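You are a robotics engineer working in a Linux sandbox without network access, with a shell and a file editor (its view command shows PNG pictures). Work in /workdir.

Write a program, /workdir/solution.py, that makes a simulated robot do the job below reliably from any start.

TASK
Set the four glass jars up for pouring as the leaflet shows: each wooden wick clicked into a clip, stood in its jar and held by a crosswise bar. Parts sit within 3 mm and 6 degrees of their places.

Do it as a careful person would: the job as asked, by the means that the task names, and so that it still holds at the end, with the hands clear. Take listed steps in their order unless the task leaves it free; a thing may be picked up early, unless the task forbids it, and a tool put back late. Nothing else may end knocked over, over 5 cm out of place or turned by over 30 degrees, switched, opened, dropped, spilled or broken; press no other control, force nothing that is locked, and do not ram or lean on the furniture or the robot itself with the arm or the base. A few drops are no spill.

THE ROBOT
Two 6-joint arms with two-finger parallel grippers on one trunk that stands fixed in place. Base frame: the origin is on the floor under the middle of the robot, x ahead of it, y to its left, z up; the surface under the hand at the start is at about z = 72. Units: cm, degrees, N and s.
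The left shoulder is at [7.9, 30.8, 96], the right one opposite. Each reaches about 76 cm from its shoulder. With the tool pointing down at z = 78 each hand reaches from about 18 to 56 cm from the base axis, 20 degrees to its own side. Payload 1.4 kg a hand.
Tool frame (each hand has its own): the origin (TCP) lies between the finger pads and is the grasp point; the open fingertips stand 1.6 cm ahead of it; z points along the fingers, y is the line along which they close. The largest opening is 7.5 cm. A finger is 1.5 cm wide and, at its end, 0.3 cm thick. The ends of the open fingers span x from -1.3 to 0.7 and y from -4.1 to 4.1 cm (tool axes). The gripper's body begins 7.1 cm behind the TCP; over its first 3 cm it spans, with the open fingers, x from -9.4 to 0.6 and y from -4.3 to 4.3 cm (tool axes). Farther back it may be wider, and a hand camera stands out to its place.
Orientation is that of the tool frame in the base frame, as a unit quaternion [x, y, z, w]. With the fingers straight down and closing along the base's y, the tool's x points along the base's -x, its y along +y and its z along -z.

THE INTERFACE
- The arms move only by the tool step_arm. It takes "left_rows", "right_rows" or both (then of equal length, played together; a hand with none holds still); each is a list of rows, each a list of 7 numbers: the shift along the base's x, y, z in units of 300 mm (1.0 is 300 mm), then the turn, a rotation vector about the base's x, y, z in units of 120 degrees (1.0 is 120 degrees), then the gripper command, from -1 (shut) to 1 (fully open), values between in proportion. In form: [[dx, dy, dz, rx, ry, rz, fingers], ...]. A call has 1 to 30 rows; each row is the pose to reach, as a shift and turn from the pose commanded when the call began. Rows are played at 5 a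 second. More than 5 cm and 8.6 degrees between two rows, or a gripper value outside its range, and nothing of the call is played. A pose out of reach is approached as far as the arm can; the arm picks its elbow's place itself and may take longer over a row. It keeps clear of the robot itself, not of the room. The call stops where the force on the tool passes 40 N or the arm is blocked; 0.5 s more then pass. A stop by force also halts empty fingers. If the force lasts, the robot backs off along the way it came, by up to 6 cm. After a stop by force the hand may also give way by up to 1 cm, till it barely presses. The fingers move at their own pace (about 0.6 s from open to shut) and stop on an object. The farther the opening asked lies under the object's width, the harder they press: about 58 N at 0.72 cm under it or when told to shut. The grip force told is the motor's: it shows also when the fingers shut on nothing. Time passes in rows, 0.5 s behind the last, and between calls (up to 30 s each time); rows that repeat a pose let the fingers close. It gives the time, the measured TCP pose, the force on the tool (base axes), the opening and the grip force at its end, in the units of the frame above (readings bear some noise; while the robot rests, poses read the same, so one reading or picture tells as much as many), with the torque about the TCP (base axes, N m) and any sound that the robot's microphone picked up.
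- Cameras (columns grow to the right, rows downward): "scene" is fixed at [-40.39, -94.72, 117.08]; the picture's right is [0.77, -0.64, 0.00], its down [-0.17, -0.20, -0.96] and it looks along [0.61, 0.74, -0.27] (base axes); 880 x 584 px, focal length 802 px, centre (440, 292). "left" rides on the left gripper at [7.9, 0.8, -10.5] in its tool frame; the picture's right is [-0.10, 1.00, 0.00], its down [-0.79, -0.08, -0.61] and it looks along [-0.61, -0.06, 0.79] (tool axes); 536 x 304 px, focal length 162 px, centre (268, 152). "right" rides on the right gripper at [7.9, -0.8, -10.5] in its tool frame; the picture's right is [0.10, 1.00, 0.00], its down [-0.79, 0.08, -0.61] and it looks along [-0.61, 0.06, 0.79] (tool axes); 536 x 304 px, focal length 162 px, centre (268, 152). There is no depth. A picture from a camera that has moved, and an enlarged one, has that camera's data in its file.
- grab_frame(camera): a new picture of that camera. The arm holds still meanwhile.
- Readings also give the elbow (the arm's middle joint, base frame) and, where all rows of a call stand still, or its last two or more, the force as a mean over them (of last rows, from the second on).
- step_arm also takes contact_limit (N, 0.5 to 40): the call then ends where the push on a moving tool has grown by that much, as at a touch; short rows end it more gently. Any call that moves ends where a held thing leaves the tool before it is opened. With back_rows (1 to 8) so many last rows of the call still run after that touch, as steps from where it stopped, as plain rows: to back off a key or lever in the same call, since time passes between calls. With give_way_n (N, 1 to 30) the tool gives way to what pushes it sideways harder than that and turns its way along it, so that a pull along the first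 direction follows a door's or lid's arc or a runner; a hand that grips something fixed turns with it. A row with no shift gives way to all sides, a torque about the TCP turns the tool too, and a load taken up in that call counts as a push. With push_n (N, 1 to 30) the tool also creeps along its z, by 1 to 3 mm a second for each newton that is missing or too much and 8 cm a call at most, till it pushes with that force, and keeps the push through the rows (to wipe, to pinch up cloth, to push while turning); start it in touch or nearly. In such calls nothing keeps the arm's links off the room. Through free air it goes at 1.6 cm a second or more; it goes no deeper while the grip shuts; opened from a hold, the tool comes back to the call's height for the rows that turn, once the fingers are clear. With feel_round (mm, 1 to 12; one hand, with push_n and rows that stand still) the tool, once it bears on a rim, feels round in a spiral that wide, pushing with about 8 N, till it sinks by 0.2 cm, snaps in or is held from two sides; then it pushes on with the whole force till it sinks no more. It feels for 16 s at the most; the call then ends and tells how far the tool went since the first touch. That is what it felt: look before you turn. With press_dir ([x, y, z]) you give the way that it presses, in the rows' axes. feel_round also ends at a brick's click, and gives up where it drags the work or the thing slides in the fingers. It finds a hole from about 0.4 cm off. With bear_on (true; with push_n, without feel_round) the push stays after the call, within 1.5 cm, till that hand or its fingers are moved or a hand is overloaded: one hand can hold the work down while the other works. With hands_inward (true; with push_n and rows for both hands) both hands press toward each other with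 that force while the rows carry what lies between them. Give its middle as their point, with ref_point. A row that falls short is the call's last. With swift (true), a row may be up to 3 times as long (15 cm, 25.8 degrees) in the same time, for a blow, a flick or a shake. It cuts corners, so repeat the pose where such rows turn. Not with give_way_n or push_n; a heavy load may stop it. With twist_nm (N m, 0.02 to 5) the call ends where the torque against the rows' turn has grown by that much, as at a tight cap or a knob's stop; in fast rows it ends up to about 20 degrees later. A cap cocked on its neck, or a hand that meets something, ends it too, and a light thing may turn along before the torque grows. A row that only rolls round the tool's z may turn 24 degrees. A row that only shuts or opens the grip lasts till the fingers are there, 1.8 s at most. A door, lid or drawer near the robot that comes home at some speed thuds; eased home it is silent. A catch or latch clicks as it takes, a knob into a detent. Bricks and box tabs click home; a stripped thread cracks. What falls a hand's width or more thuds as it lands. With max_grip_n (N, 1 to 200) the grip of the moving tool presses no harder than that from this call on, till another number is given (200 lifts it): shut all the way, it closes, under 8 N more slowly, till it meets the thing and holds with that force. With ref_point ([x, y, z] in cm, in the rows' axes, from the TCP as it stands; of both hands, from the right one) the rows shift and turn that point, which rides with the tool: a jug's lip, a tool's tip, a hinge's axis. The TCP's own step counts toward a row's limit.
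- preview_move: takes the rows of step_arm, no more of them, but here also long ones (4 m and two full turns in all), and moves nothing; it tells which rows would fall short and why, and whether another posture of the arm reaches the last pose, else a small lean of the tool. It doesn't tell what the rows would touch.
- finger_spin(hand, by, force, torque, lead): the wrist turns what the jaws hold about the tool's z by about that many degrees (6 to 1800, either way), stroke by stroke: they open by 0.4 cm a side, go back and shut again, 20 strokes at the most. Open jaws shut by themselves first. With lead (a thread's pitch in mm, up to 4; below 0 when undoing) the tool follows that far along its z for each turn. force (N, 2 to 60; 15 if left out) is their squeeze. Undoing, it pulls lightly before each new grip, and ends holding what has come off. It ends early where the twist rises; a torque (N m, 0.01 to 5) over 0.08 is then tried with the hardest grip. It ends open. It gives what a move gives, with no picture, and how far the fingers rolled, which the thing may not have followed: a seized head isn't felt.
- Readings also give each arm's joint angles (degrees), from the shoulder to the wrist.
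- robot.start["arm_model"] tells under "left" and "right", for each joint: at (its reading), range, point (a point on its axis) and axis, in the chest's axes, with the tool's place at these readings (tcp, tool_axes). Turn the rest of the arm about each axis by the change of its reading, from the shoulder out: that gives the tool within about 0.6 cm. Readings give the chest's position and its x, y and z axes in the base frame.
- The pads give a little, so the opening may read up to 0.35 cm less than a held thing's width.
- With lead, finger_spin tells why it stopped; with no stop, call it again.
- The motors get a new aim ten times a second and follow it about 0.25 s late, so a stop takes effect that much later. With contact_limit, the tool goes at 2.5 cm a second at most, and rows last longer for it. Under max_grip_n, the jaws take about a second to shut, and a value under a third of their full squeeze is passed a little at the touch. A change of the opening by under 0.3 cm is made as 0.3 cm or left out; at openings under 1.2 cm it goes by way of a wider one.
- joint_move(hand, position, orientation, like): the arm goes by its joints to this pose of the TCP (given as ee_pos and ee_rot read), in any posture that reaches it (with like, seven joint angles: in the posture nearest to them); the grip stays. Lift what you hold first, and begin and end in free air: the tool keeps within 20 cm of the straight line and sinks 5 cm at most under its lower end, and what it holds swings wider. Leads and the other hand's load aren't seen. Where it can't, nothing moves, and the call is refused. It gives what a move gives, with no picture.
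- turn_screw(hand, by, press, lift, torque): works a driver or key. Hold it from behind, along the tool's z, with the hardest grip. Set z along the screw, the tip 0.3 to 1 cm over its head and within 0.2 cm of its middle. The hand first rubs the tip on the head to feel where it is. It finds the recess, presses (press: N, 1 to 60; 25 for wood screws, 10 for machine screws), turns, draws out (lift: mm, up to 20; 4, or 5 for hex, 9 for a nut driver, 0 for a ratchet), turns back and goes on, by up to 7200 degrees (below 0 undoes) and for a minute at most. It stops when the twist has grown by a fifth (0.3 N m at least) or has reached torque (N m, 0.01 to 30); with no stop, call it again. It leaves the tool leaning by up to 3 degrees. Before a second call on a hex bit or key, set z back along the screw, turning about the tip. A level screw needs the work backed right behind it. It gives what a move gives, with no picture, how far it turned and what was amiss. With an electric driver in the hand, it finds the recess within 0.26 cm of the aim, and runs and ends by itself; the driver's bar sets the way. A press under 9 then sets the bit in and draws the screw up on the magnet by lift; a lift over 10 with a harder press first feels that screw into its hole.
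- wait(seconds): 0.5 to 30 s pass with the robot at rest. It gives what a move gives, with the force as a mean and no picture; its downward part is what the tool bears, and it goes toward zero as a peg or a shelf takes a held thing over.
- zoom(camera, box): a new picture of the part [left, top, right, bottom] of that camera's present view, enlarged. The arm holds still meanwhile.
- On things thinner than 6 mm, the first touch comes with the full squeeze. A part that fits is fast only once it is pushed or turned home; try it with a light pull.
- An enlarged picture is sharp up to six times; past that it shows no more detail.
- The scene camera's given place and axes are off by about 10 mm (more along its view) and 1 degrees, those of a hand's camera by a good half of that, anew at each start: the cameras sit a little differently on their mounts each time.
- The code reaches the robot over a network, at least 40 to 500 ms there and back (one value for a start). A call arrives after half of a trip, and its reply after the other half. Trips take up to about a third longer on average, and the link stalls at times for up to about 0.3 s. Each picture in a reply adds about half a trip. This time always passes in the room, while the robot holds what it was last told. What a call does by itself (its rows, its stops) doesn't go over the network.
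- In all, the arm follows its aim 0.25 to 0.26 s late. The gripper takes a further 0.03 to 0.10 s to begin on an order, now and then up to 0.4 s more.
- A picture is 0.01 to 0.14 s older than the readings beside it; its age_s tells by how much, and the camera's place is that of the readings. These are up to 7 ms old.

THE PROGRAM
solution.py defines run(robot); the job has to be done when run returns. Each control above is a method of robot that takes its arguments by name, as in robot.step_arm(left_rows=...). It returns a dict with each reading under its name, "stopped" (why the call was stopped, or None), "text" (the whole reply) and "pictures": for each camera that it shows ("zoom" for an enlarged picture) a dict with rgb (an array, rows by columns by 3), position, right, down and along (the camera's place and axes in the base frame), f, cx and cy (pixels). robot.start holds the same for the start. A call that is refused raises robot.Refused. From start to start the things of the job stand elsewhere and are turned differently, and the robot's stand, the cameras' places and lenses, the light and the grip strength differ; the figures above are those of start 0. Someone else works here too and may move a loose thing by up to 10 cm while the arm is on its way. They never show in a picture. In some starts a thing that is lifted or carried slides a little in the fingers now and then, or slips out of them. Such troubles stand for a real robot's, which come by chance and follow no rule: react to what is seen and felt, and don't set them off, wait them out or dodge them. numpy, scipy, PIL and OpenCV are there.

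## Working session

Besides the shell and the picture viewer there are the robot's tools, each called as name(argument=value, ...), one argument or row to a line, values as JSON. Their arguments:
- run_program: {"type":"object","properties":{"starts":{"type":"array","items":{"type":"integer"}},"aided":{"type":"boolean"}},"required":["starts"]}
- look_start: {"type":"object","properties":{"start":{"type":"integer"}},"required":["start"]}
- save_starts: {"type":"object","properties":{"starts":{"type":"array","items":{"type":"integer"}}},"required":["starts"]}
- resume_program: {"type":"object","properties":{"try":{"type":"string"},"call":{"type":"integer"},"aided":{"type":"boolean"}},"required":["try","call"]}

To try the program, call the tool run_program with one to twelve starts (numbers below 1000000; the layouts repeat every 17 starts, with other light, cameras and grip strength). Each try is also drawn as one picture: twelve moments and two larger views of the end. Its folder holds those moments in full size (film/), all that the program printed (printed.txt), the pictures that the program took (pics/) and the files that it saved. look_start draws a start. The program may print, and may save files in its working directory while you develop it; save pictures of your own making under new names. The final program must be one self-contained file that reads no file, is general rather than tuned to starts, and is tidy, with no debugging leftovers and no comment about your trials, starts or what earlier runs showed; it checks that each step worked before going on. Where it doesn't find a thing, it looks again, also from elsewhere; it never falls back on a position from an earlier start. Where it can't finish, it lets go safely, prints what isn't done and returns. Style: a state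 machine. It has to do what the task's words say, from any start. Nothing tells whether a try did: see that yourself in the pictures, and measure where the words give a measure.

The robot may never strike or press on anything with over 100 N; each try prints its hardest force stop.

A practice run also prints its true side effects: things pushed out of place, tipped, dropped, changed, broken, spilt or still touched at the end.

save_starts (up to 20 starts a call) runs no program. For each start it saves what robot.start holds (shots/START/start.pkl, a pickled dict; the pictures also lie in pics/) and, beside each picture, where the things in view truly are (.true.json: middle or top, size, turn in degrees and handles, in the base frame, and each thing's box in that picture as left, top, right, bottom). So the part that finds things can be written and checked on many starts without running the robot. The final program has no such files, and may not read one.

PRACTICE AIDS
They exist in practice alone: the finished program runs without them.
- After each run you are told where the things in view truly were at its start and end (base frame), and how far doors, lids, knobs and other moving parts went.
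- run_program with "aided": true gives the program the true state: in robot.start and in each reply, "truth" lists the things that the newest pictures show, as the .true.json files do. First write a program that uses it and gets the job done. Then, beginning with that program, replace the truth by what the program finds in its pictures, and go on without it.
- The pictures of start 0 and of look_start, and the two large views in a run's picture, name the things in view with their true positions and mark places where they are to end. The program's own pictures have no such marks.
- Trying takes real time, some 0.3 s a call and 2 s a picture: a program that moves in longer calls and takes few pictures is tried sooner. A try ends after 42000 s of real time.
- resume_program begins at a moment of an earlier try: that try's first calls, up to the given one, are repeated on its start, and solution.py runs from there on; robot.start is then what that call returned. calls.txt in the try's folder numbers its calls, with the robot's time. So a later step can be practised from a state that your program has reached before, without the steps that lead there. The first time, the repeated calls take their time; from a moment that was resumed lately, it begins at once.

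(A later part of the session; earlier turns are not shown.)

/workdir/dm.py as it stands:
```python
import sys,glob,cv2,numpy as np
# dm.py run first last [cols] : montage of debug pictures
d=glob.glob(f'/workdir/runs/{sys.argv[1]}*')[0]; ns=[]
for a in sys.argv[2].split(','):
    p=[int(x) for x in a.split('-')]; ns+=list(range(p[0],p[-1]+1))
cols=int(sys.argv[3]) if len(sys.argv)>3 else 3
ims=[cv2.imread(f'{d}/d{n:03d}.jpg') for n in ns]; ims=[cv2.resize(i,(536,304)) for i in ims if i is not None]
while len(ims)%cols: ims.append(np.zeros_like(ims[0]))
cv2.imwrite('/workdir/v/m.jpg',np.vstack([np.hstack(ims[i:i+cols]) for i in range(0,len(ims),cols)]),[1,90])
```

```bash
cd /workdir && sed -n 725,812p runs/024_start43/dbg.txt | cut -c1-220
```

```text
[311 c511]   miss [ 0.45  0.04  0.09 -0.26  0.14  0.18] [ 1.  1. -1.  1.  1.  1.] [-0.28 -0.24 -0.07] [ 1.9 -2.6  0.1]
[312 c512] anchor left mat 0.65 154 [ 1.32  0.26 -0.2   0.52 -0.11 -0.14] fix [-0.25  1.2  -0.39  3.46  2.34  0.48]
[312 c513]   flatten 0.74 0.47 [ 31.53 -12.43  72.53   0.31  -6.22   5.96] [ 31.32 -12.43  72.8    0.01  -0.05   5.35]
[313 c513] find bar 0.74 127 [ 0.08  0.05 -0.27  0.29 -6.23 -0.06] at [ 31.53 -12.43  72.53   0.31  -6.22   5.96]
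[313 c514]   miss [-0.17  0.29  0.5  -0.26 -0.49 -0.14] [ 1. -1.  1. -1.  1.  1.] [-0.12  0.24 -0.47] [ 0.  -0.5 -0.5]
[313 c515]   flatten 0.7 0.44 [ 31.43 -12.53  72.5    0.42  -6.93   5.92] [ 31.06 -12.52  72.8   -0.02  -0.04   4.83]
[314 c515] find bar 0.7 129 [-0.1  -0.09 -0.02  0.11 -0.71 -0.03] at [ 31.43 -12.53  72.5    0.42  -6.93   5.92]
[314 c516] REPLY step_arm None ["left hand out of reach, approached as far as the arm can: row 3 (row 3: the arm would meet the robot's body; short by 0.5 cm and 0.0 degrees)"] ['left hand out of reach, approached as far
[314 c516]   miss [-0.48 -3.39 -2.03  5.54 -0.89 -0.24] [ 1.  1.  1. -1.  1.  1.] [0.12 0.11 3.47] [1.1 0.1 2.9]
[314 c517]   flatten 0.71 0.42 [ 31.22 -12.53  72.42   0.26  -6.55   5.45] [ 30.81 -12.51  72.8   -0.02  -0.02   4.54]
[315 c517] find bar 0.71 127 [-0.21 -0.   -0.09 -0.1   0.39 -0.48] at [ 31.22 -12.53  72.42   0.26  -6.55   5.45]
[315 c517] steer 0.33 [0.31 0.11]
[315 c518]   trim [0.31 0.11] [0.37 0.  ] [ 0.24 -0.25 -0.72  3.7   0.17  0.31] -1.78
[315 c519]   trim [-0.35  0.99] [ 0.19 -2.38] [-0.02  0.   -1.53  1.85  0.01 -0.03] -1.98
[315 c520]   trim [-0.3   0.94] [ 0.21 -2.22] [ 0.3  -0.08 -1.66  2.14 -0.02  0.04] -2.18
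[315 c521]   trim [-0.52  0.79] [-0.   -2.17] [-0.08 -0.06 -1.91  2.05  0.   -0.02] -2.38
[315 c522]   flatten 0.72 0.46 [ 31.58 -12.39  72.46   0.6   -6.86   6.08] [ 31.22 -12.4   72.8   -0.    -0.04   5.2 ]
[316 c522] find bar 0.72 128 [ 0.36  0.14  0.05  0.27 -0.32  0.66] at [ 31.58 -12.39  72.46   0.6   -6.86   6.08]
[316 c522] steer 0.91 [-0.73  0.55]
[316 c523]   trim [-0.73  0.55] [-0.44 -1.9 ] [-0.35 -0.12 -1.19  1.62 -0.04  0.07] -2.58
[316 c524]   trim [-0.49  0.71] [-0.   -1.98] [ 0.13 -0.04 -1.89  1.75 -0.03  0.04] -2.78
[316 c525]   trim [-0.49  0.44] [-0.26 -1.43] [-0.2  -0.07 -1.79  2.07 -0.02 -0.02] -2.98
[316 c526]   trim [-0.33  0.5 ] [-0.   -1.37] [-0.01 -0.11 -2.41  2.71  0.01 -0.04] -3.18
[316 c527]   flatten 0.73 0.46 [ 31.67 -12.35  72.45   0.47  -6.68   6.11] [ 31.39 -12.36  72.8    0.01  -0.04   5.52]
[317 c527] find bar 0.73 128 [ 0.09  0.04 -0.01 -0.14  0.18  0.02] at [ 31.67 -12.35  72.45   0.47  -6.68   6.11]
[317 c527] steer 0.6 [-0.41  0.44]
[317 c528]   trim [-0.41  0.44] [-0.17 -1.33] [-0.29 -0.1  -3.34  2.96  0.   -0.06] -3.39
[317 c529]   trim [-0.04  0.3 ] [ 0.13 -0.65] [ 0.02 -0.19 -3.65  3.35 -0.   -0.02] -3.59
[317 c530]   flatten 0.73 0.51 [ 31.63 -12.36  72.47   0.35  -6.39   6.03] [ 31.42 -12.36  72.8    0.01  -0.07   5.63]
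[318 c530] find bar 0.73 127 [-0.04 -0.01  0.02 -0.11  0.29 -0.09] at [ 31.63 -12.36  72.47   0.35  -6.39   6.03]
[318 c530] steer 0.15 [0.06 0.14]
[318 c530] grasp error [ 0.08  0.12 12.85  2.54  1.72  0.57]
[318 c531] TROUBLE the fingers did not shut on the bar
[318 c531] == recover 602.2
[318 c534]   miss [ -0.15   2.36 -10.13   5.33   0.02  -0.16] [ 0.  1. -1.  1.  0.  0.] [ 0.54 -0.69  2.52] [-6.1 12.3 -5.4]
[318 c534] == resume 606.6
[318 c534] == choose 606.6
[318 c534] chosen 1 left bar 2.33 [35.17 -5.81 72.46 10.99 -1.53  1.15] lean 20.0
[318 c534] == fetch 606.6
[318 c534] travel left [ 34.8   -6.31  79.55  10.72 -21.02  -2.88] height 79.55 q [ 57.  51.  71.  51. 112.  56.]
[318 c535] REPLY step_arm None ['left hand out of reach, approached as far as the arm can: row 1 (row 1: joint 4 at its end (1 is at the shoulder); short by 1.4 cm and 1.0 degrees)'] ['left hand out of reach, approached 
[318 c535]   miss [  3.83   4.05 -42.45  33.13  -7.4   10.61] [-1.  1.  1. -1.  1. -1.] [-2.91 -6.46 15.06] [-2.2  6.7 -4.5]
[319 c536] anchor left mat 0.65 264 [-0.21 -0.41 -0.07 -0.23 -0.11  0.07] fix [ 1.07  1.46 -0.59  3.81  2.69  0.29]
[319 c537]   flatten 0.71 0.71 [  35.04   -6.18   72.74    0.31   -0.44 -178.27] [  35.01   -6.2    72.8     0.03   -0.06 -178.22]
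[320 c537] find bar 0.71 167 [  -0.17   -0.39    0.34    2.44   17.36 -178.68] at [  35.01   -6.2    72.8     0.03   -0.06 -178.22]
[320 c537] == resume 608.4
[320 c537] == search 608.4
[320 c537] travel left [28.  32.4 98.   0.   0.   0. ] height 94.54 q [ -5.  -7. 109.  74.  87.  -5.]
[320 c538] REPLY step_arm None ['left hand out of reach, approached as far as the arm can: row 1 (row 1: joint 4 at its end (1 is at the shoulder); short by 4.4 cm and 3.0 degrees)'] ['left hand out of reach, approached 
[320 c538]   miss [ 65.59  62.25 -80.73   9.96  16.69  71.25] [-1.  1. -1.  1. -1. -1.] [  3.69 -45.68  -3.3 ] [ 1.9 -3.1 -0.1]
[320 c538] travel right [30.04 -5.06 95.58  0.   -9.95  0.  ] height 95.58 q [46. 14. 92. 64. 98. 45.]
[320 c539] REPLY step_arm None ['right hand out of reach, approached as far as the arm can: row 4 (row 4: the arm would meet the other arm; short by 3.4 cm and 1.0 degrees)'] ['right hand out of reach, approached as far 
[320 c539]   miss [-33.84 -20.86  18.93   6.18  -5.45 -34.02] [ 1.  1. -1. -1.  1.  1.] [ -1.91 -20.84   1.58] [-5.3 -1.  -2.4]
[321 c540] anchor right mat 0.77 256 [ 0.42  0.33  0.57  0.44 -0.17 -0.14] fix [ 0.33 -0.65 -0.4   3.13 -1.13  0.35]
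[326 c545] survey centre [35.  -6.2 72. ]
[326 c545]   flatten 0.8 0.8 [ 35.29 -17.04  72.78   0.01  -0.09   1.9 ] [ 35.28 -17.05  72.8   -0.01   0.     1.93]
[326 c545]   flatten 0.85 0.86 [34.92 -6.16 72.76  0.56 -0.12  1.71] [34.9  -6.19 72.8   0.06  0.02  1.8 ]
[326 c545]   flatten 0.79 0.62 [ 31.39 -12.53  72.66   0.55  -5.25   6.57] [ 31.3  -12.59  72.8    0.01  -0.09   8.21]
[326 c545]   flatten 0.52 0.43 [30.39 -8.46 73.32 -5.31 -3.36 90.26] [30.45 -8.1  72.8   0.01 -0.1  91.9 ]
[326 c545]   flatten 0.53 0.43 [30.37 -8.49 73.37 -5.49 -3.34 90.19] [30.44 -8.1  72.8   0.   -0.1  91.86]
[326 c545]   flatten 0.52 0.48 [ 33.96 -24.4   72.43   0.87  -3.21   1.85] [ 33.69 -24.43  72.8    0.04  -0.     1.98]
[326 c545] scan bar 0.86 [34.9  -6.19 72.8   0.06  0.02  1.8 ]
[326 c545] scan bar 0.8 [ 35.28 -17.05  72.8   -0.01   0.     1.93]
[326 c545] scan bar 0.79 [ 31.39 -12.53  72.66   0.55  -5.25   6.57]
[327 c545]   flatten 0.64 0.63 [37.95  4.9  73.75  0.86  0.07 -5.72] [38.06  5.08 73.55  0.04 -0.01 -6.3 ]
[327 c545]   flatten 0.42 0.42 [ 28.75 -13.54  72.36   0.39  -0.29   4.56] [ 28.84 -13.41  72.     0.02   0.     6.1 ]
[327 c545]   flatten 0.42 0.4 [23.94  0.6  72.4   0.19 -2.07 90.43] [23.97  0.89 72.    0.01 -0.06 91.06]
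[327 c545]   flatten 0.43 0.43 [ 28.42 -14.25  72.38  -0.89  -0.72  -1.39] [ 28.49 -14.11  72.    -0.01  -0.01  -1.43]
[327 c545]   flatten 0.42 0.42 [ 28.75 -13.54  72.37   0.42   0.14   4.62] [ 28.84 -13.41  72.     0.02   0.01   6.11]
[327 c545]   flatten 0.45 0.42 [ 31.04 -13.97  72.34  -4.1   -0.16  10.38] [ 30.88 -14.14  72.8   -0.09  -0.02   9.29]
[327 c545]   flatten 0.42 0.4 [ 30.59 -14.07  72.36  -3.36  -3.1    3.54] [ 30.48 -14.2   72.8   -0.05  -0.01   5.43]
[327 c545]   flatten 0.63 0.63 [ 38.04   5.04  73.6    0.42  -0.59 172.57] [ 38.06   5.08  73.55   0.04  -0.01 173.37]
[327 c545] scan clip 0.63 [38.06  5.08 73.55  0.04 -0.01 -6.3 ]
[327 c545] scan clip 0.63 [ 38.06   5.08  73.55   0.04  -0.01 173.37]
[328 c545] == resume 611.6
[328 c545] == choose 611.6
[328 c545] chosen 1 left bar 1.22 [34.9  -6.19 72.8   0.06  0.02  1.8 ] lean 12.0
[328 c545] == fetch 611.6
[328 c545] travel left [ 34.71  -6.2   79.53   0.43 -11.89   1.79] height 79.53 q [51. 47. 79. 43. 97. 52.]
[328 c545] TROUBLE row 8 steps farther than a row can; nothing moved
[328 c545] == recover 611.6
[328 c545] TROUBLE row 8 steps farther than a row can; nothing moved
[328 c545] == recover 611.6
[328 c545] TROUBLE row 8 steps farther than a row can; nothing moved
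[328 c545] == recover 611.6
[328 c545] TROUBLE row 8 steps farther than a row can; nothing moved
[328 c545] == recover 611.6
[328 c545] TROUBLE row 8 steps farther than a row can; nothing moved
```

```bash
cd /workdir && tail -5 runs/024_start43/calls.txt | cut -c1-600; ls runs/024_start43 | grep -v '^d[0-9]'; ls runs/024_start43/film
```

```text
541 612.1 s zoom
542 612.3 s zoom
543 612.5 s zoom
544 612.8 s zoom
545 613.0 s zoom
calls.txt
dbg.txt
film
film.png
pics
printed.txt
solution.py
views.pkl
00_0s.png
01_35s.png
02_65s.png
03_92s.png
04_117s.png
05_147s.png
06_197s.png
07_250s.png
08_313s.png
09_392s.png
10_514s.png
11_622s.png
```

```bash
cd /workdir && grep -n "REPLY" runs/02[34]*/dbg.txt | grep -v "snap" | cut -c1-250 | head -60
```

```text
runs/024_start37/dbg.txt:1417:[459 c895] REPLY step_arm None ["left hand out of reach, approached as far as the arm can: row 19 (row 19: the arm would meet the robot's body; short by 0.5 cm and 0.0 degrees)"] ['left hand out of reach, approached as f
runs/024_start37/dbg.txt:1425:[462 c900] REPLY step_arm None ["left hand out of reach, approached as far as the arm can: row 2 (row 2: the arm would meet the robot's body; short by 1.0 cm and 1.0 degrees)"] ['left hand out of reach, approached as far
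runs/024_start37/dbg.txt:1433:[463 c905] REPLY step_arm None ['left hand out of reach, approached as far as the arm can: row 1 (row 1: joint 4 at its end (1 is at the shoulder); short by 0.6 cm and 1.0 degrees)'] ['left hand out of reach, approached 
runs/024_start37/dbg.txt:1438:[464 c907] REPLY step_arm None ['left hand out of reach, approached as far as the arm can: row 1 (row 1: joint 4 at its end (1 is at the shoulder); short by 2.9 cm and 2.0 degrees)'] ['left hand out of reach, approached 
runs/024_start37/dbg.txt:1440:[464 c908] REPLY step_arm None ['left hand out of reach, approached as far as the arm can: row 2 (row 2: joint 4 at its end (1 is at the shoulder); short by 0.9 cm and 3.0 degrees)'] ['left hand out of reach, approached 
runs/024_start37/dbg.txt:1442:[464 c909] REPLY step_arm None ['left hand out of reach, approached as far as the arm can: row 2 (row 2: joint 4 at its end (1 is at the shoulder); short by 2.2 cm and 6.0 degrees)'] ['left hand out of reach, approached 
runs/024_start37/dbg.txt:1444:[464 c910] REPLY step_arm None ['left hand out of reach, approached as far as the arm can: row 1 (row 1: joint 4 at its end (1 is at the shoulder); short by 0.9 cm and 3.0 degrees)'] ['left hand out of reach, approached 
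runs/024_start37/dbg.txt:1450:[465 c912] REPLY step_arm None ['left hand out of reach, approached as far as the arm can: row 1 (row 1: joint 4 at its end (1 is at the shoulder); short by 1.7 cm and 4.0 degrees)'] ['left hand out of reach, approached 
runs/024_start37/dbg.txt:1485:[476 c929] REPLY step_arm None ["left hand out of reach, approached as far as the arm can: row 9 (row 9: the arm would meet the robot's body; short by 0.9 cm and 2.0 degrees)"] ['left hand out of reach, approached as far
runs/024_start37/dbg.txt:1491:[477 c932] REPLY step_arm None ["left hand out of reach, approached as far as the arm can: row 1 (row 1: the arm would meet the robot's body; short by 0.6 cm and 1.0 degrees)"] ['left hand out of reach, approached as far
runs/024_start37/dbg.txt:1493:[477 c933] REPLY step_arm None ["left hand out of reach, approached as far as the arm can: row 1 (row 1: the arm would meet the robot's body; short by 0.7 cm and 1.0 degrees)"] ['left hand out of reach, approached as far
runs/024_start37/dbg.txt:1495:[477 c934] REPLY step_arm None ["left hand out of reach, approached as far as the arm can: row 1 (row 1: the arm would meet the robot's body; short by 0.6 cm and 1.0 degrees)"] ['left hand out of reach, approached as far
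runs/024_start37/dbg.txt:1500:[478 c936] REPLY step_arm None ["left hand out of reach, approached as far as the arm can: row 1 (row 1: the arm would meet the robot's body; short by 0.9 cm and 2.0 degrees)"] ['left hand out of reach, approached as far
runs/024_start37/dbg.txt:1502:[478 c937] REPLY step_arm None ["left hand out of reach, approached as far as the arm can: row 1 (row 1: the arm would meet the robot's body; short by 0.6 cm and 1.0 degrees)"] ['left hand out of reach, approached as far
runs/024_start37/dbg.txt:1504:[478 c938] REPLY step_arm None ["left hand out of reach, approached as far as the arm can: row 1 (row 1: the arm would meet the robot's body; short by 0.7 cm and 1.0 degrees)"] ['left hand out of reach, approached as far
runs/024_start37/dbg.txt:1506:[478 c939] REPLY step_arm None ["left hand out of reach, approached as far as the arm can: row 1 (row 1: the arm would meet the robot's body; short by 0.6 cm and 1.0 degrees)"] ['left hand out of reach, approached as far
runs/024_start37/dbg.txt:1511:[479 c941] REPLY step_arm None ["left hand out of reach, approached as far as the arm can: row 1 (row 1: the arm would meet the robot's body; short by 0.6 cm and 1.0 degrees)"] ['left hand out of reach, approached as far
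runs/024_start37/dbg.txt:1513:[479 c942] REPLY step_arm None ["left hand out of reach, approached as far as the arm can: row 1 (row 1: the arm would meet the robot's body; short by 0.6 cm and 1.0 degrees)"] ['left hand out of reach, approached as far
runs/024_start37/dbg.txt:1515:[479 c943] REPLY step_arm None ["left hand out of reach, approached as far as the arm can: row 1 (row 1: the arm would meet the robot's body; short by 0.7 cm and 1.0 degrees)"] ['left hand out of reach, approached as far
runs/024_start37/dbg.txt:1517:[479 c944] REPLY step_arm None ["left hand out of reach, approached as far as the arm can: row 1 (row 1: the arm would meet the robot's body; short by 0.6 cm and 1.0 degrees)"] ['left hand out of reach, approached as far
runs/024_start37/dbg.txt:1522:[480 c946] REPLY step_arm None ["left hand out of reach, approached as far as the arm can: row 1 (row 1: the arm would meet the robot's body; short by 0.6 cm and 1.0 degrees)"] ['left hand out of reach, approached as far
runs/024_start37/dbg.txt:1524:[480 c947] REPLY step_arm None ["left hand out of reach, approached as far as the arm can: row 1 (row 1: the arm would meet the robot's body; short by 0.6 cm and 1.0 degrees)"] ['left hand out of reach, approached as far
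runs/024_start37/dbg.txt:1526:[480 c948] REPLY step_arm None ["left hand out of reach, approached as far as the arm can: row 1 (row 1: the arm would meet the robot's body; short by 0.7 cm and 1.0 degrees)"] ['left hand out of reach, approached as far
runs/024_start37/dbg.txt:1528:[480 c949] REPLY step_arm None ["left hand out of reach, approached as far as the arm can: row 1 (row 1: the arm would meet the robot's body; short by 0.6 cm and 1.0 degrees)"] ['left hand out of reach, approached as far
runs/024_start37/dbg.txt:1700:[517 c1066] REPLY step_arm None ["left hand out of reach, approached as far as the arm can: row 6 (row 6: the arm would meet the robot's body; short by 0.4 cm and 1.0 degrees)"] ['left hand out of reach, approached as fa
runs/024_start37/dbg.txt:1706:[519 c1069] REPLY step_arm None ["left hand out of reach, approached as far as the arm can: row 1 (row 1: the arm would meet the robot's body; short by 2.6 cm and 4.0 degrees)"] ['left hand out of reach, approached as fa
runs/024_start37/dbg.txt:2313:[724 c1395] REPLY step_arm None ['left hand out of reach, approached as far as the arm can: row 1 (row 1: joint 4 at its end (1 is at the shoulder); short by 0.7 cm and 1.0 degrees)'] ['left hand out of reach, approached
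runs/024_start37/dbg.txt:2315:[724 c1396] REPLY step_arm None ['left hand out of reach, approached as far as the arm can: row 1 (row 1: joint 4 at its end (1 is at the shoulder); short by 0.8 cm and 1.0 degrees)'] ['left hand out of reach, approached
runs/024_start37/dbg.txt:2406:[750 c1441] REPLY step_arm None ["left hand out of reach, approached as far as the arm can: row 19 (row 19: the arm would meet the robot's body; short by 0.7 cm and 0.0 degrees)"] ['left hand out of reach, approached as 
runs/024_start37/dbg.txt:2411:[752 c1444] REPLY step_arm None ["left hand out of reach, approached as far as the arm can: row 1 (row 1: the arm would meet the robot's body; short by 0.7 cm and 1.0 degrees)"] ['left hand out of reach, approached as fa
runs/024_start37/dbg.txt:2415:[753 c1446] REPLY step_arm None ["left hand out of reach, approached as far as the arm can: row 1 (row 1: the arm would meet the robot's body; short by 0.6 cm and 5.0 degrees)"] ['left hand out of reach, approached as fa
runs/024_start37/dbg.txt:2462:[766 c1470] REPLY step_arm None ["left hand out of reach, approached as far as the arm can: row 11 (row 11: the arm would meet the robot's body; short by 0.5 cm and 1.0 degrees)"] ['left hand out of reach, approached as 
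runs/024_start37/dbg.txt:2479:[768 c1480] REPLY step_arm None ['left hand out of reach, approached as far as the arm can: row 2 (row 2: joint 4 at its end (1 is at the shoulder); short by 1.7 cm and 4.0 degrees)'] ['left hand out of reach, approached
runs/024_start37/dbg.txt:2480:[768 c1481] REPLY step_arm None ['left hand out of reach, approached as far as the arm can: row 1 (row 1: joint 4 at its end (1 is at the shoulder); short by 0.6 cm and 2.0 degrees)'] ['left hand out of reach, approached
runs/024_start38/dbg.txt:120:[43 c76] REPLY step_arm stopped in row 12 (left hand): the held thing left the tool; the commanded pose is now the measured one ['stopped in row 12 (left hand): the held thing left the tool; the commanded pose is now the 
runs/024_start39/dbg.txt:1038:[340 c662] REPLY step_arm None ['left hand out of reach, approached as far as the arm can: row 4 (row 4: the arm would meet the other arm; short by 1.5 cm and 0.0 degrees)'] ['left hand out of reach, approached as far as
runs/024_start39/dbg.txt:1043:[341 c664] REPLY step_arm None ['left hand out of reach, approached as far as the arm can: row 1 (row 1: the arm would meet the other arm; short by 4.0 cm and 1.0 degrees)'] ['left hand out of reach, approached as far as
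runs/024_start39/dbg.txt:1044:[341 c665] REPLY step_arm None ['left hand out of reach, approached as far as the arm can: row 1 (row 1: the arm would meet the other arm; short by 1.7 cm and 1.0 degrees)'] ['left hand out of reach, approached as far as
runs/024_start43/dbg.txt:217:[79 c141] REPLY step_arm stopped in row 9 (left hand): the held thing left the tool; the commanded pose is now the measured one ['stopped in row 9 (left hand): the held thing left the tool; the commanded pose is now the m
runs/024_start43/dbg.txt:732:[314 c516] REPLY step_arm None ["left hand out of reach, approached as far as the arm can: row 3 (row 3: the arm would meet the robot's body; short by 0.5 cm and 0.0 degrees)"] ['left hand out of reach, approached as far 
runs/024_start43/dbg.txt:765:[318 c535] REPLY step_arm None ['left hand out of reach, approached as far as the arm can: row 1 (row 1: joint 4 at its end (1 is at the shoulder); short by 1.4 cm and 1.0 degrees)'] ['left hand out of reach, approached a
runs/024_start43/dbg.txt:773:[320 c538] REPLY step_arm None ['left hand out of reach, approached as far as the arm can: row 1 (row 1: joint 4 at its end (1 is at the shoulder); short by 4.4 cm and 3.0 degrees)'] ['left hand out of reach, approached a
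runs/024_start43/dbg.txt:776:[320 c539] REPLY step_arm None ['right hand out of reach, approached as far as the arm can: row 4 (row 4: the arm would meet the other arm; short by 3.4 cm and 1.0 degrees)'] ['right hand out of reach, approached as far a
```

```bash
cd /workdir && sed -n 255,430p runs/024_start37/dbg.txt | grep -v "  miss\|flatten" | cut -c1-200
```

```text
[92 c169] anchor right mat 0.65 161 [-0.29 -0.07  0.21  0.94 -0.08  0.92] fix [-0.34 -0.37 -0.25  1.03  2.75  0.21]
[92 c169] steer 0.36 [-0.36  0.07]
[92 c170]   trim [-0.36  0.07] [-0.3  -0.53] [-0.26  0.02 -0.01 -0.29  0.08 -0.02] -1.22
[92 c171]   trim [-0.12 -0.06] [ 0.   -0.24] [-0.02  0.01 -0.03 -0.17 -0.06  0.03] -1.25
[93 c172] anchor right mat 0.66 159 [ 0.03 -0.08  0.    0.04  0.03 -0.04] fix [-0.63 -0.44 -0.04  0.45  1.7  -0.4 ]
[93 c172] steer 0.07 [ 0.01 -0.07]
[93 c172] grasp error [-0.03 -0.19  0.09  1.04 -0.32  0.76]
[94 c175] anchor right mat 0.66 155 [ 0.01 -0.08  0.05  0.31  0.08  0.  ] fix [-0.6  -0.52 -0.04  0.47  1.67 -0.35]
[94 c175] == deliver 288.7
[95 c176] load wick 0.67 98 [ 0.06  0.02  0.01  0.07 -0.17  0.09] in hand [-0.01  0.02  0.08 -0.1   0.13 -0.07] width 0.0
[96 c177] clip on wick 0.22 [-0.16 -0.04 -0.25  0.14 -0.08  0.28]
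[97 c178] load wick 0.74 98 [ 0.05  0.    0.02 -0.04 -0.18 -0.04] in hand [-0.06  0.02  0.09 -0.05 -0.05 -0.04] width 0.0
[97 c178] == click 288.7
[97 c178] travel right [ 39.21 -13.11  85.97  18.06  -7.48  67.61] height 87.47 q [ 25.  22. 106.  37.  75. -40.]
[98 c180] anchor right mat 0.7 115 [ 0.23  0.23 -0.17 -0.31  0.14 -0.2 ] fix [-0.59 -0.6   0.01  0.42  1.37 -0.25]
[99 c181] find clip 0.73 196 [ 0.39  0.07 -0.7  -0.1   0.22  0.06] at [ 39.62 -12.96  72.8    0.2    0.29  67.72]
[100 c182] load wick 0.71 101 [ 0.03  0.14 -0.47 -0.04 -0.04 -0.06] in hand [-0.04  0.04  0.58  0.02 -0.02 -0.  ] width 0.0
[101 c184] find clip 0.74 165 [-0.01  0.14 -0.12  0.92  0.41 -0.02] at [ 39.6  -12.82  72.68   1.12   0.7   67.69]
[101 c184] steer 0.12 [-0.06 -0.11]
[101 c185]   trim [-0.06 -0.11] [ 0.11 -0.18] [ 0.07  0.01 -0.01 -0.19 -0.02 -0.02] -1.24
[102 c186] find clip 0.76 168 [-0.04  0.04 -0.01  0.03 -0.03  0.1 ] at [ 39.57 -12.78  72.67   1.16   0.67  67.79]
[102 c186] steer 0.08 [ 0.06 -0.05]
[103 c188] find clip 0.79 148 [ 0.01  0.04  0.01 -0.08 -0.1   0.01] at [ 39.58 -12.74  72.67   1.07   0.57  67.8 ]
[103 c188] funnel [ 0.07 -0.12  0.93]
[104 c189] find clip 0.78 148 [ 0.    0.   -0.    0.01 -0.    0.01] at [ 39.58 -12.74  72.67   1.08   0.57  67.81]
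[104 c189] steer 0.2 [-0.07 -0.18]
[104 c190]   trim [-0.07 -0.18] [ 0.2  -0.27] [ 0.26 -0.02  0.02 -0.48 -0.   -0.02] -1.14
[104 c191]   trim [0.08 0.08] [-0.    0.21] [ 0.   -0.01  0.    0.11  0.01 -0.  ] -1.09
[105 c192] find clip 0.73 157 [-0.01 -0.08  0.12 -0.82 -0.25 -0.04] at [ 39.57 -12.82  72.8    0.26   0.32  67.78]
[105 c192] steer 0.19 [0.07 0.18]
[106 c194] find clip 0.78 123 [-0.18  0.12 -0.17  0.87  0.33  0.56] at [ 39.39 -12.7   72.63   1.12   0.66  68.34]
[106 c194] slit [-0.03  0.05  0.09]
[106 c194] slit grounded [-0.1   0.04  0.2 ]
[106 c200] pressed 28 False [-0.8  0.3 27. ] [ 0.02  1.51  0.47 -0.1   0.41 -0.06]
[106 c202] TROUBLE the wick did not click
[106 c202] == recover 328.6
[107 c205] load wick 0.69 101 [-0.    0.    0.    0.04  0.02  0.01] in hand [-0.01  0.03  0.46 -0.01 -0.06 -0.  ] width 0.0
[107 c205] == resume 333.0
[107 c205] == deliver 333.0
[108 c206] load wick 0.71 101 [ 0.   -0.    0.    0.01 -0.06 -0.01] in hand [-0.01  0.03  0.46  0.04 -0.09 -0.01] width 0.0
[109 c207] clip on wick 0.2 [ 0.1   0.33 -0.24 -0.29 -0.01 -0.11]
[110 c208] load wick 0.71 101 [-0.   -0.    0.    0.03  0.01 -0.01] in hand [-0.01  0.03  0.45  0.03 -0.12  0.  ] width 0.0
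[110 c208] == click 333.0
[110 c208] travel right [ 37.25 -16.79  85.62  -0.29 -19.49  -0.92] height 87.12 q [ 23.  13. 118.  30.  96.  23.]
[111 c210] anchor right mat 0.65 173 [-0.32 -0.06  0.1   0.16 -0.38  0.21] fix [-0.37 -0.37 -0.16  0.65  1.64 -0.12]
[112 c211] find clip 0.71 176 [-0.01 -0.05  0.    0.25 -0.07 -0.03] at [ 37.4  -16.82  72.8    0.29  -0.08  -0.95]
[113 c212] load wick 0.78 101 [-0.01 -0.   -0.01  0.03  0.05  0.11] in hand [ 0.    0.02  0.45 -0.04 -0.07 -0.09] width 0.0
[114 c214] find clip 0.66 169 [ 0.06 -0.09  0.   -0.02 -0.03 -0.26] at [ 37.46 -16.91  72.8    0.27  -0.11  -1.22]
[114 c214] steer 0.13 [-0.06  0.11]
[114 c215]   trim [-0.06  0.11] [-0.21 -0.  ] [-0.3   0.    0.    0.01  0.02 -0.03] -1.09
[115 c216] find clip 0.7 171 [-0.03  0.   -0.    0.08  0.04  0.1 ] at [ 37.43 -16.91  72.8    0.35  -0.07  -1.11]
[115 c216] steer 0.08 [ 0.04 -0.07]
[116 c218] find clip 0.69 159 [ 0.01  0.03  0.   -0.   -0.02  0.02] at [ 37.45 -16.88  72.8    0.35  -0.1   -1.09]
[116 c218] funnel [0.17 0.   0.99]
[117 c219] find clip 0.69 157 [ 0.    0.    0.   -0.01 -0.02 -0.07] at [ 37.45 -16.88  72.8    0.34  -0.12  -1.16]
[117 c219] steer 0.23 [-0.23  0.  ]
[117 c220]   trim [-0.23  0.  ] [-0.15 -0.39] [-0.06 -0.08  0.04 -0.19 -0.02 -0.02] -1.19
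[117 c221]   trim [-0.14  0.01] [-0.1  -0.23] [-0.04  0.01  0.02 -0.18 -0.01  0.02] -1.21
[118 c222] find clip 0.68 162 [ 0.01 -0.02  0.   -0.   -0.02  0.02] at [ 37.46 -16.9   72.8    0.34  -0.14  -1.15]
[118 c222] steer 0.07 [-0.07  0.  ]
[119 c224] find clip 0.75 108 [ 0.   -0.19  0.   -0.01 -0.02  0.15] at [ 37.46 -17.09  72.8    0.33  -0.15  -0.99]
[119 c224] slit [-0.26 -0.01  0.01]
[119 c224] slit grounded [-0.38 -0.02  0.2 ]
[120 c226] find clip 0.66 181 [-0.04 -0.02 -0.   -0.02  0.05 -0.04] at [ 37.42 -17.11  72.8    0.31  -0.1   -1.03]
[120 c226] steer 0.33 [0.25 0.22]
[120 c227]   trim [0.25 0.22] [-0.18  0.54] [-0.27  0.03 -0.03  0.4   0.01 -0.07] -1.14
[120 c228]   trim [ 0.11 -0.02] [0.11 0.16] [ 0.05  0.01 -0.    0.25 -0.06 -0.02] -1.19
[121 c229] find clip 0.69 171 [ 0.01  0.01 -0.    0.01  0.01  0.06] at [ 37.43 -17.09  72.8    0.32  -0.09  -0.97]
[121 c229] steer 0.08 [-0.06 -0.05]
[122 c231] find clip 0.71 156 [-0.05  0.02 -0.    0.07  0.01 -0.02] at [ 37.38 -17.07  72.8    0.39  -0.08  -0.99]
[122 c231] funnel [0.18 0.04 0.99]
[123 c232] find clip 0.73 156 [-0.   -0.    0.    0.01 -0.01 -0.02] at [ 37.38 -17.07  72.8    0.4   -0.08  -1.01]
[123 c232] steer 0.21 [-0.21  0.  ]
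[123 c233]   trim [-0.21  0.  ] [-0.14 -0.35] [-0.17 -0.02 -0.02 -0.21 -0.02 -0.02] -1.26
[124 c234] find clip 0.71 161 [ 0.04 -0.05  0.    0.   -0.02 -0.12] at [ 37.42 -17.12  72.8    0.41  -0.1   -1.13]
[124 c234] steer 0.09 [-0.09  0.  ]
[125 c236] find clip 0.78 108 [-0.09 -0.23 -0.   -0.07  0.09 -0.12] at [ 37.33 -17.35  72.8    0.34  -0.02  -1.25]
[125 c236] slit [-0.27 -0.02 -0.08]
[125 c236] slit grounded [-0.45 -0.04  0.2 ]
[126 c238] find clip 0.66 180 [ 0.05 -0.08  0.   -0.01 -0.09  0.32] at [ 37.38 -17.44  72.8    0.33  -0.1   -0.93]
[126 c238] steer 0.38 [0.28 0.26]
[126 c239]   trim [0.28 0.26] [-0.22  0.63] [-0.27  0.01  0.06  0.56 -0.03  0.01] -1.22
[127 c240] find clip 0.65 170 [-0.02 -0.06 -0.   -0.04  0.04 -0.24] at [ 37.36 -17.49  72.8    0.28  -0.06  -1.17]
[127 c240] steer 0.04 [0.01 0.04]
[128 c242] find clip 0.73 149 [-0.05  0.06 -0.    0.06  0.01 -0.03] at [ 37.31 -17.43  72.8    0.34  -0.05  -1.2 ]
[128 c242] funnel [ 0.12 -0.07  0.95]
[129 c243] find clip 0.74 154 [-0.   -0.   -0.    0.01  0.   -0.09] at [ 37.31 -17.43  72.8    0.36  -0.05  -1.29]
[129 c243] steer 0.25 [-0.25  0.01]
[129 c244]   trim [-0.25  0.01] [-0.17 -0.43] [-0.06 -0.02 -0.02 -0.5  -0.01  0.05] -1.19
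[129 c245]   trim [0.02 0.09] [-0.12  0.1 ] [-0.17 -0.03  0.04 -0.08 -0.07 -0.02] -1.1
[129 c246]   trim [0.07 0.02] [0.   0.14] [ 0.02  0.01 -0.04  0.49  0.01 -0.03] -1.27
[129 c247]   trim [-0.16 -0.06] [ 0.   -0.32] [ 0.05 -0.03  0.05 -0.29  0.08  0.01] -1.29
[130 c248] find clip 0.73 160 [ 0.11 -0.11  0.    0.02 -0.07  0.17] at [ 37.43 -17.54  72.8    0.38  -0.12  -1.13]
[130 c248] steer 0.15 [-0.15  0.  ]
[131 c250] find clip 0.79 122 [-0.27 -0.12 -0.   -0.15  0.24  0.03] at [ 37.15 -17.66  72.8    0.22   0.12  -1.1 ]
[131 c250] slit [-0.01 -0.03  0.18]
[131 c250] slit grounded [-0.02 -0.03  0.2 ]
[131 c253] REPLY step_arm None ['heard: snap'] ["right joints allow a turn about the tool's z of", 'heard']
[131 c253] pressed 16 True [-2.8 -1.2 19.4] [ 0.14  0.45  0.13 -0.48 -0.01  0.01]
[131 c256] == deliver 410.1
[132 c257] load clipped wick 0.75 247 [-0.03  0.01  0.03  0.14  0.14  0.05] in hand [ 0.18 -0.01 -0.17 -0.19  0.07 -0.09] width 0.0
[133 c258] clip on clipped wick 0.7 [ 0.08  0.01 -0.11  0.2  -0.    0.16]
[134 c259] load clipped wick 0.74 247 [-0.01 -0.    0.03 -0.03  0.08 -0.01] in hand [ 0.18 -0.01 -0.2  -0.15  0.15 -0.08] width 0.0
[134 c259] seating inf
[134 c259] relaying 0.75
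[134 c259] == set_down 410.1
[134 c259] travel right [ 24.44  -1.65  83.38  -0.6  -19.73  -1.37] height 86.38 q [ 58.  19. 116.  34. 106.  58.]
[135 c261] anchor right mat 0.64 302 [ 0.59  0.01 -0.27 -1.23 -0.27 -0.29] fix [-0.68 -0.43 -0.06  0.21  1.58 -0.31]
[136 c262] load clipped wick 0.7 247 [ 0.01 -0.    0.01 -0.01  0.11  0.09] in hand [ 0.17 -0.01 -0.21 -0.18  0.25 -0.18] width 0.0
[137 c264] anchor right mat 0.51 296 [-0.09 -0.02 -0.05 -0.02 -0.19  0.15] fix [-0.09 -0.42 -0.33  1.14  2.5  -0.19]
[137 c264] TROUBLE the mat is not seen where it was
[137 c264] == recover 421.8
[138 c267] load clipped wick 0.68 247 [ 0.    0.01 -0.01  0.02  0.07 -0.03] in hand [ 0.17 -0.01 -0.2  -0.18  0.32 -0.14] width 0.0
[138 c267] == relocate 427.3
[138 c267] travel right [ 33.62 -14.4   94.87   0.     0.     0.  ] height 85.43 q [25. 18. 90. 71. 87. 26.]
[139 c269] anchor right mat 0.65 208 [-0.34  0.3   0.27  0.86 -0.35 -0.39] fix [-0.09 -0.42 -0.33  1.14  2.5  -0.19]
[139 c269] == resume 431.5
[139 c269] == deliver 431.5
[140 c270] load clipped wick 0.69 247 [-0.03 -0.    0.03 -0.07  0.06 -0.08] in hand [ 0.2  -0.01 -0.22 -0.11  0.38 -0.07] width 0.0
[141 c271] clip on clipped wick 0.69 [ 0.05  0.01 -0.13  0.3  -0.18  0.12]
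[142 c272] load clipped wick 0.7 247 [-0.01 -0.01  0.03  0.    0.03  0.05] in hand [ 0.21 -0.02 -0.25 -0.11  0.42 -0.12] width 0.0
[142 c272] seating inf
[142 c272] relaying 0.76
[142 c272] == set_down 431.5
[142 c272] travel right [ 24.45  -1.65  83.34  -0.56 -19.98  -1.41] height 83.34 q [ 58.  18. 117.  34. 106.  58.]
[143 c274] anchor right mat 0.64 302 [ 0.31 -0.26 -0.28 -1.   -0.13  0.36] fix [-0.43 -0.12 -0.06  0.45  1.88  0.22]
[144 c275] load clipped wick 0.71 247 [ 0.02 -0.    0.01  0.01  0.06  0.14] in hand [ 0.19 -0.02 -0.25 -0.17  0.48 -0.25] width 0.0
[145 c277] anchor right mat 0.51 296 [-0.02 -0.13 -0.06 -0.1  -0.22  0.  ] fix [-0.12 -0.38 -0.34  1.08  2.44 -0.28]
[145 c277] TROUBLE the mat is not seen where it was
[145 c277] == recover 442.4
```

```bash
cd /workdir && python3 dm.py 024_start37 99,105,106,135,137,139 3
```

```text
(no output)
```

View /workdir/v/m.jpg

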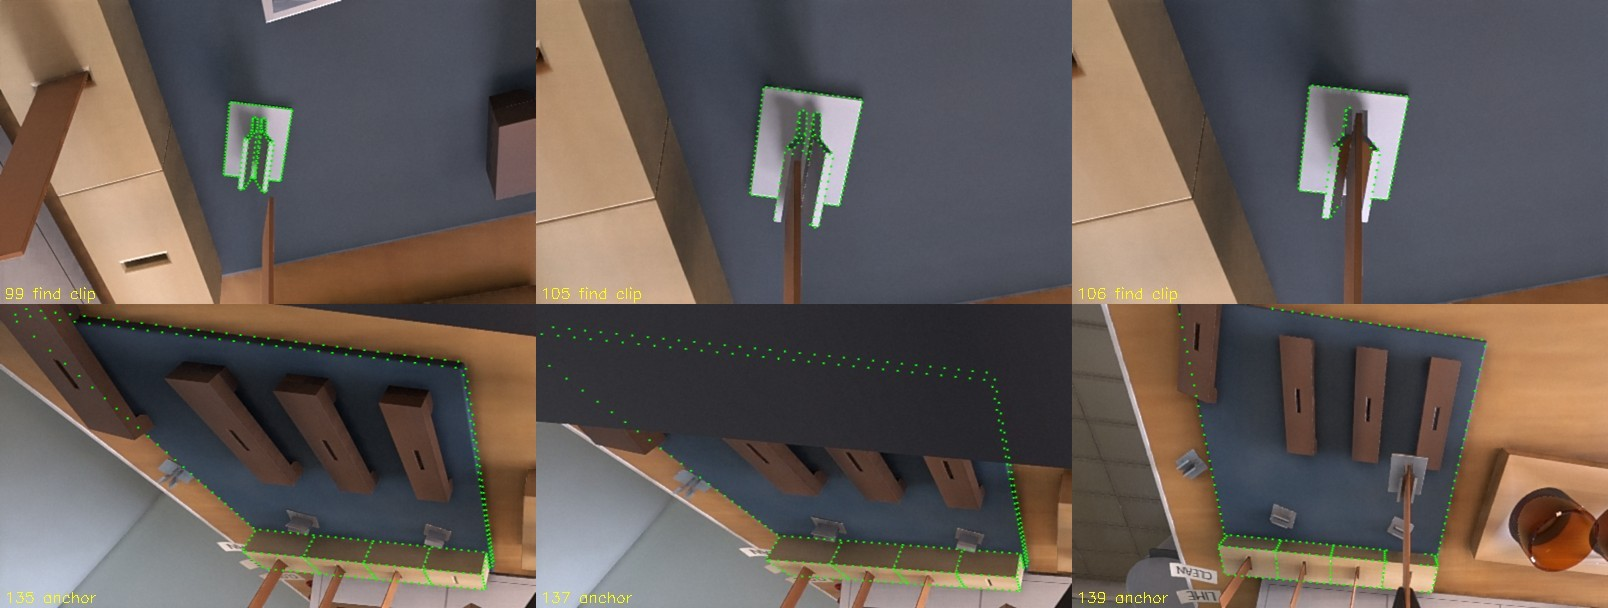

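```bash
cd /workdir && for d in runs/02[2-4]*; do awk -v d=${d:5} '/\] slit \[/{s=$0} /slit grounded/{g=$0} /find clip/{c=$0} /load wick/{w=$0} /travel/{t=$0} /pressed/{sub(/.*slit /,"",s); sub(/.*grounded /,"",g); sub(/.* at /,"",c); sub(/.*in hand /,"",w); sub(/.*q /,"",t); print d,$1,$4,$5,s,g,"clip",c,"q",t; }' $d/dbg.txt; done | tr -s ' ' | cut -c1-170
```

```text
023_start0 [108 16 True [ 0.01 -0.01 0.19] 0.0 0.02 clip [ 41.6 -11.86 72.8 0.25 -0.07 -0.04] q [27. 32. 93. 41. 99. 24.]
023_start0 [152 12 True [-0. -0.02 0.14] 0.04 0.02 clip [ 41.76 -17.22 72.8 0.26 0.03 0.16] q [ 20. 27. 101. 37. 96. 16.]
023_start0 [199 12 True [ 0.03 -0. 0.14] 0.01 0.0 clip [ 41.8 -22.47 72.79 0.15 0.09 -0.16] q [ 13. 18. 116. 22. 95. 10.]
023_start0 [239 16 True [0.06 0.01 0.07] 0.01 0.0 clip [ 41.82 -27.69 72.8 0.1 0.07 -0.32] q [ 3. 22. 108. 33. 90. 1.]
023_start1 [103 12 True [ 0.11 -0.02 0.14] 0.06 0.02 clip [ 50.26 -15.5 72.8 -0.12 0.12 -56.23] q [ 21. 54. 56. 64. 116. 74.]
023_start1 [151 16 True [ 0.04 -0.01 0.1 ] 0.02 0.02 clip [ 46.7 -22.41 72.8 0.12 0.07 -7.8 ] q [11. 32. 92. 37. 95. 14.]
023_start1 [196 16 True [ 0.11 -0.02 0.14] 0.06 0.02 clip [ 51.97 -25.78 72.8 -0.27 0.31 -73.47] q [ 11. 50. 63. 64. 124. 81.]
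023_start1 [230 8 True [0.08 0.01 0.18] 0.06 0.01 clip [ 56.9 -37.15 72. 0. 0.09 32.71] q [-11. 51. 63. 45. 70. -44.]
023_start10 [111 12 True [-0.03 -0.03 0.37] 0.08 0.02 clip [ 46.4 -17.19 72.8 0.26 0.04 -1.67] q [19. 34. 89. 39. 96. 17.]
023_start10 [175 16 True [-0.03 -0.03 0.4 ] 0.11 0.01 clip [ 46.01 -22.72 72.8 0.33 0.11 -2.44] q [12. 29. 95. 36. 94. 11.]
023_start10 [217 16 True [0.06 0.01 0.17] 0.03 0.01 clip [ 48.4 -28.85 72.8 0.03 0.13 -35.39] q [ 6. 28. 97. 32. 108. 36.]
023_start10 [297 12 True [0. 0.02 0.07] 0.09 0.01 clip [ 33.79 -16.09 72.8 0.13 0.03 89.71] q [ 23. 15. 114. 44. 71. -67.]
023_start7 [114 28 False [ 0.15 -0.02 0.08] 0.06 0.03 clip [ 47.59 -11.45 72.8 0.34 0.05 -2.67] q [26. 35. 87. 36. 99. 28.]
023_start7 [162 16 True [ 0.04 -0.02 0.15] 0.01 0.02 clip [ 47.65 -16.74 72.64 0.43 -0.25 -2.18] q [19. 30. 95. 32. 97. 21.]
023_start7 [204 12 True [ 0.07 -0.01 0.1 ] 0.01 0.02 clip [ 47.53 -22.19 72.8 0.19 0.13 -2.24] q [ 12. 25. 101. 30. 95. 15.]
023_start7 [245 12 True [ 0.03 -0. 0.18] 0.02 0.0 clip [ 48.69 -32.05 72.01 -1.47 0.15 -82.61] q [ 2. 35. 87. 50. 117. 85.]
024_start36 [112 12 True [-0.07 -0.01 0.32] [ 0.01 -0. 0.2 ] clip [ 47.89 -14.99 72.6 0.27 -0.04 0.25] q [21. 28. 98. 30. 97. 22.]
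024_start36 [165 12 True [ 0.05 -0.01 0.29] [ 0.13 -0. 0.2 ] clip [ 47.81 -20.71 72.64 0.44 0.14 0.47] q [ 16. 14. 120. 8. 100. 15.]
024_start36 [193 12 True [0.05 0.01 0.18] [0.03 0.01 0.2 ] clip [ 47.48 -25.82 72.63 0.16 0.19 -1.21] q [ 6. 17. 116. 14. 94. 8.]
024_start36 [235 12 True [0.16 0.03 0.08] [0.08 0.02 0.2 ] clip [ 52.3 -38.88 72. 0.11 0.2 39.88] q [-13. 38. 83. 42. 75. -49.]
024_start37 [106 28 False [-0.03 0.05 0.09] [-0.1 0.04 0.2 ] clip [ 39.39 -12.7 72.63 1.12 0.66 68.34] q [ 25. 22. 106. 37. 75. -40.]
024_start37 [131 16 True [-0.01 -0.03 0.18] [-0.02 -0.03 0.2 ] clip [ 37.15 -17.66 72.8 0.22 0.12 -1.1 ] q [ 23. 13. 118. 30. 96. 23.]
024_start37 [316 28 False [-0.18 0.02 0.34] [-0.08 0.03 0.2 ] clip [ 38.81 -24.35 72.68 0.93 0.03 71.57] q [ 7. 17. 114. 40. 71. -63.]
024_start37 [345 28 False [-0.14 0.02 0.32] [-0.06 0.03 0.2 ] clip [ 37.62 -12.38 72.56 0.88 0.63 69.72] q [ 25. 24. 105. 36. 75. -42.]
024_start37 [363 28 False [-0.13 0.03 0.28] [-0.07 0.04 0.2 ] clip [ 37.37 -23.77 72.63 0.73 0.58 71.86] q [ 6. 15. 116. 39. 70. -64.]
024_start37 [397 12 True [0.09 0. 0.34] [0.18 0.01 0.2 ] clip [ 33.1 -34. 72. -0.11 0. -57.52] q [ -3. 8. 127. 33. 104. 52.]
024_start37 [443 16 True [-0.02 -0.01 0.25] [ 0. -0. 0.2] clip [ 37.15 -15.49 72.8 0.21 0.24 29.43] q [ 24. 22. 107. 39. 88. -4.]
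024_start38 [221 8 True [ 0.1 -0.01 0.01] [-0.03 -0.03 0.2 ] clip [ 44.5 -21.66 72.8 0.21 -0.01 -5.98] q [12. 28. 98. 35. 93. 17.]
024_start38 [281 16 True [ 0.03 -0.01 0.23] [ 0.06 -0.01 0.2 ] clip [ 43.79 -27.24 72.8 0.2 0.12 -5.83] q [ 7. 19. 112. 21. 94. 11.]
024_start38 [319 12 True [-0.11 0.04 0.21] [-0.1 0.04 0.2 ] clip [ 46.5 -15.72 72.8 0.12 0.17 105.07] q [ 17. 48. 66. 66. 68. -88.]
024_start39 [106 12 True [0.1 0. 0.07] [-0.01 0.01 0.2 ] clip [ 45.98 4.59 72.8 0.04 0.06 -28.27] q [31. 33. 93. 26. 90. 3.]
024_start39 [139 12 True [ 0.13 -0.02 0.07] [ 0. -0.01 0.2 ] clip [ 49.88 -1.16 72.8 -0.06 0.19 -72.42] q [ 30. 47. 71. 34. 66. -36.]
024_start39 [174 28 False [-0.06 -0.01 0.31] [ 0.02 -0.01 0.2 ] clip [ 46.76 -9.2 72.8 0.03 -0.02 -44.65] q [ 28. 46. 68. 60. 106. 72.]
024_start39 [192 16 True [0.11 0.03 0.02] [-0.01 0.02 0.2 ] clip [ 49.53 -18.42 72. 0.06 -0.12 101.7 ] q [ 12. 47. 68. 65. 68. -89.]
024_start39 [237 12 True [ 0.03 -0.01 0.2 ] [ 0.03 -0.01 0.2 ] clip [ 46.22 -9.65 72.64 -0.37 -0.24 -43.66] q [ 31. 43. 74. 56. 115. 75.]
024_start40 [111 12 True [-0.21 0.01 0.42] [ 0.01 -0. 0.2 ] clip [ 46.45 1.21 72.63 0.15 -0.17 -19.76] q [38. 32. 94. 18. 98. 16.]
024_start40 [240 16 True [0.01 0.01 0.23] [0.03 0.01 0.2 ] clip [45.57 -7.51 72.8 0.24 0.31 53.66] q [ 30. 32. 88. 41. 85. -21.]
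024_start40 [395 12 True [0.1 0.03 0.04] [-0.01 0.02 0.2 ] clip [ 42.65 -23.26 72. 0.19 0.1 77.28] q [ 8. 27. 100. 45. 73. -67.]
024_start42 [105 8 True [ 0.06 -0. 0.13] [ 0.01 -0. 0.2 ] clip [49.66 -8.6 72.8 0.13 0.03 20.81] q [26. 33. 92. 28. 94. 7.]
024_start42 [149 8 True [ 0.09 -0.01 0.11] [ 0.02 -0.01 0.2 ] clip [ 50.52 -21.31 72.8 0.23 0.09 3.64] q [ 11. 27. 102. 26. 96. 8.]
024_start42 [198 12 True [-0.03 0.03 0.32] [0.07 0.03 0.2 ] clip [ 48.07 -14.94 72.6 0.72 0.18 94.56] q [ 13. 36. 88. 53. 59. -79.]
024_start43 [206 12 True [ 0.23 0.01 -0.03] [0.01 0.02 0.2 ] clip [ 44.48 -12.15 72.8 -0.1 0.04 -46.02] q [48. 49. 68. 24. 88. 1.]
024_start43 [246 16 True [ 0. -0.01 0.17] [-0.02 -0.01 0.2 ] clip [43.26 -6.23 72.8 0.14 0.09 4.07] q [ 39. 22. 107. 19. 113. 32.]
024_start43 [295 12 True [ 0.04 -0.01 0.14] [ 0. -0.02 0.2 ] clip [ 43.4 -16.84 72.8 0.01 0.04 1.73] q [ 21. 21. 107. 31. 98. 19.]
024_start45 [110 12 True [0.08 0. 0.19] [0.07 0. 0.2 ] clip [41.74 -5.44 72.7 0.46 0.91 52.28] q [ 34. 33. 92. 34. 83. -17.]
024_start45 [154 12 True [ 0.07 -0.02 0.09] [-0.01 -0.03 0.2 ] clip [ 40.37 -11.7 72.8 0.22 0.14 1.18] q [ 29. 24. 105. 31. 98. 25.]
024_start45 [227 12 True [-0.03 0. 0.32] [0.1 0.01 0.2 ] clip [ 38.98 -19.8 72.57 0.75 0.53 86.33] q [ 5. 17. 116. 37. 53. -80.]
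024_start45 [263 12 True [ 0.06 -0.01 0.11] [-0.01 -0.02 0.2 ] clip [ 40.55 -17.03 72.8 0.05 0.12 0.96] q [ 20. 18. 111. 30. 94. 17.]awk: fatal: cannot open file `runs/022_start10/dbg.txt' for reading: No such file or directory
```

View /workdir/runs/024_start37/film/03_0s.png

```text
The path /workdir/runs/024_start37/film/03_0s.png does not exist. Please provide a valid path.
```

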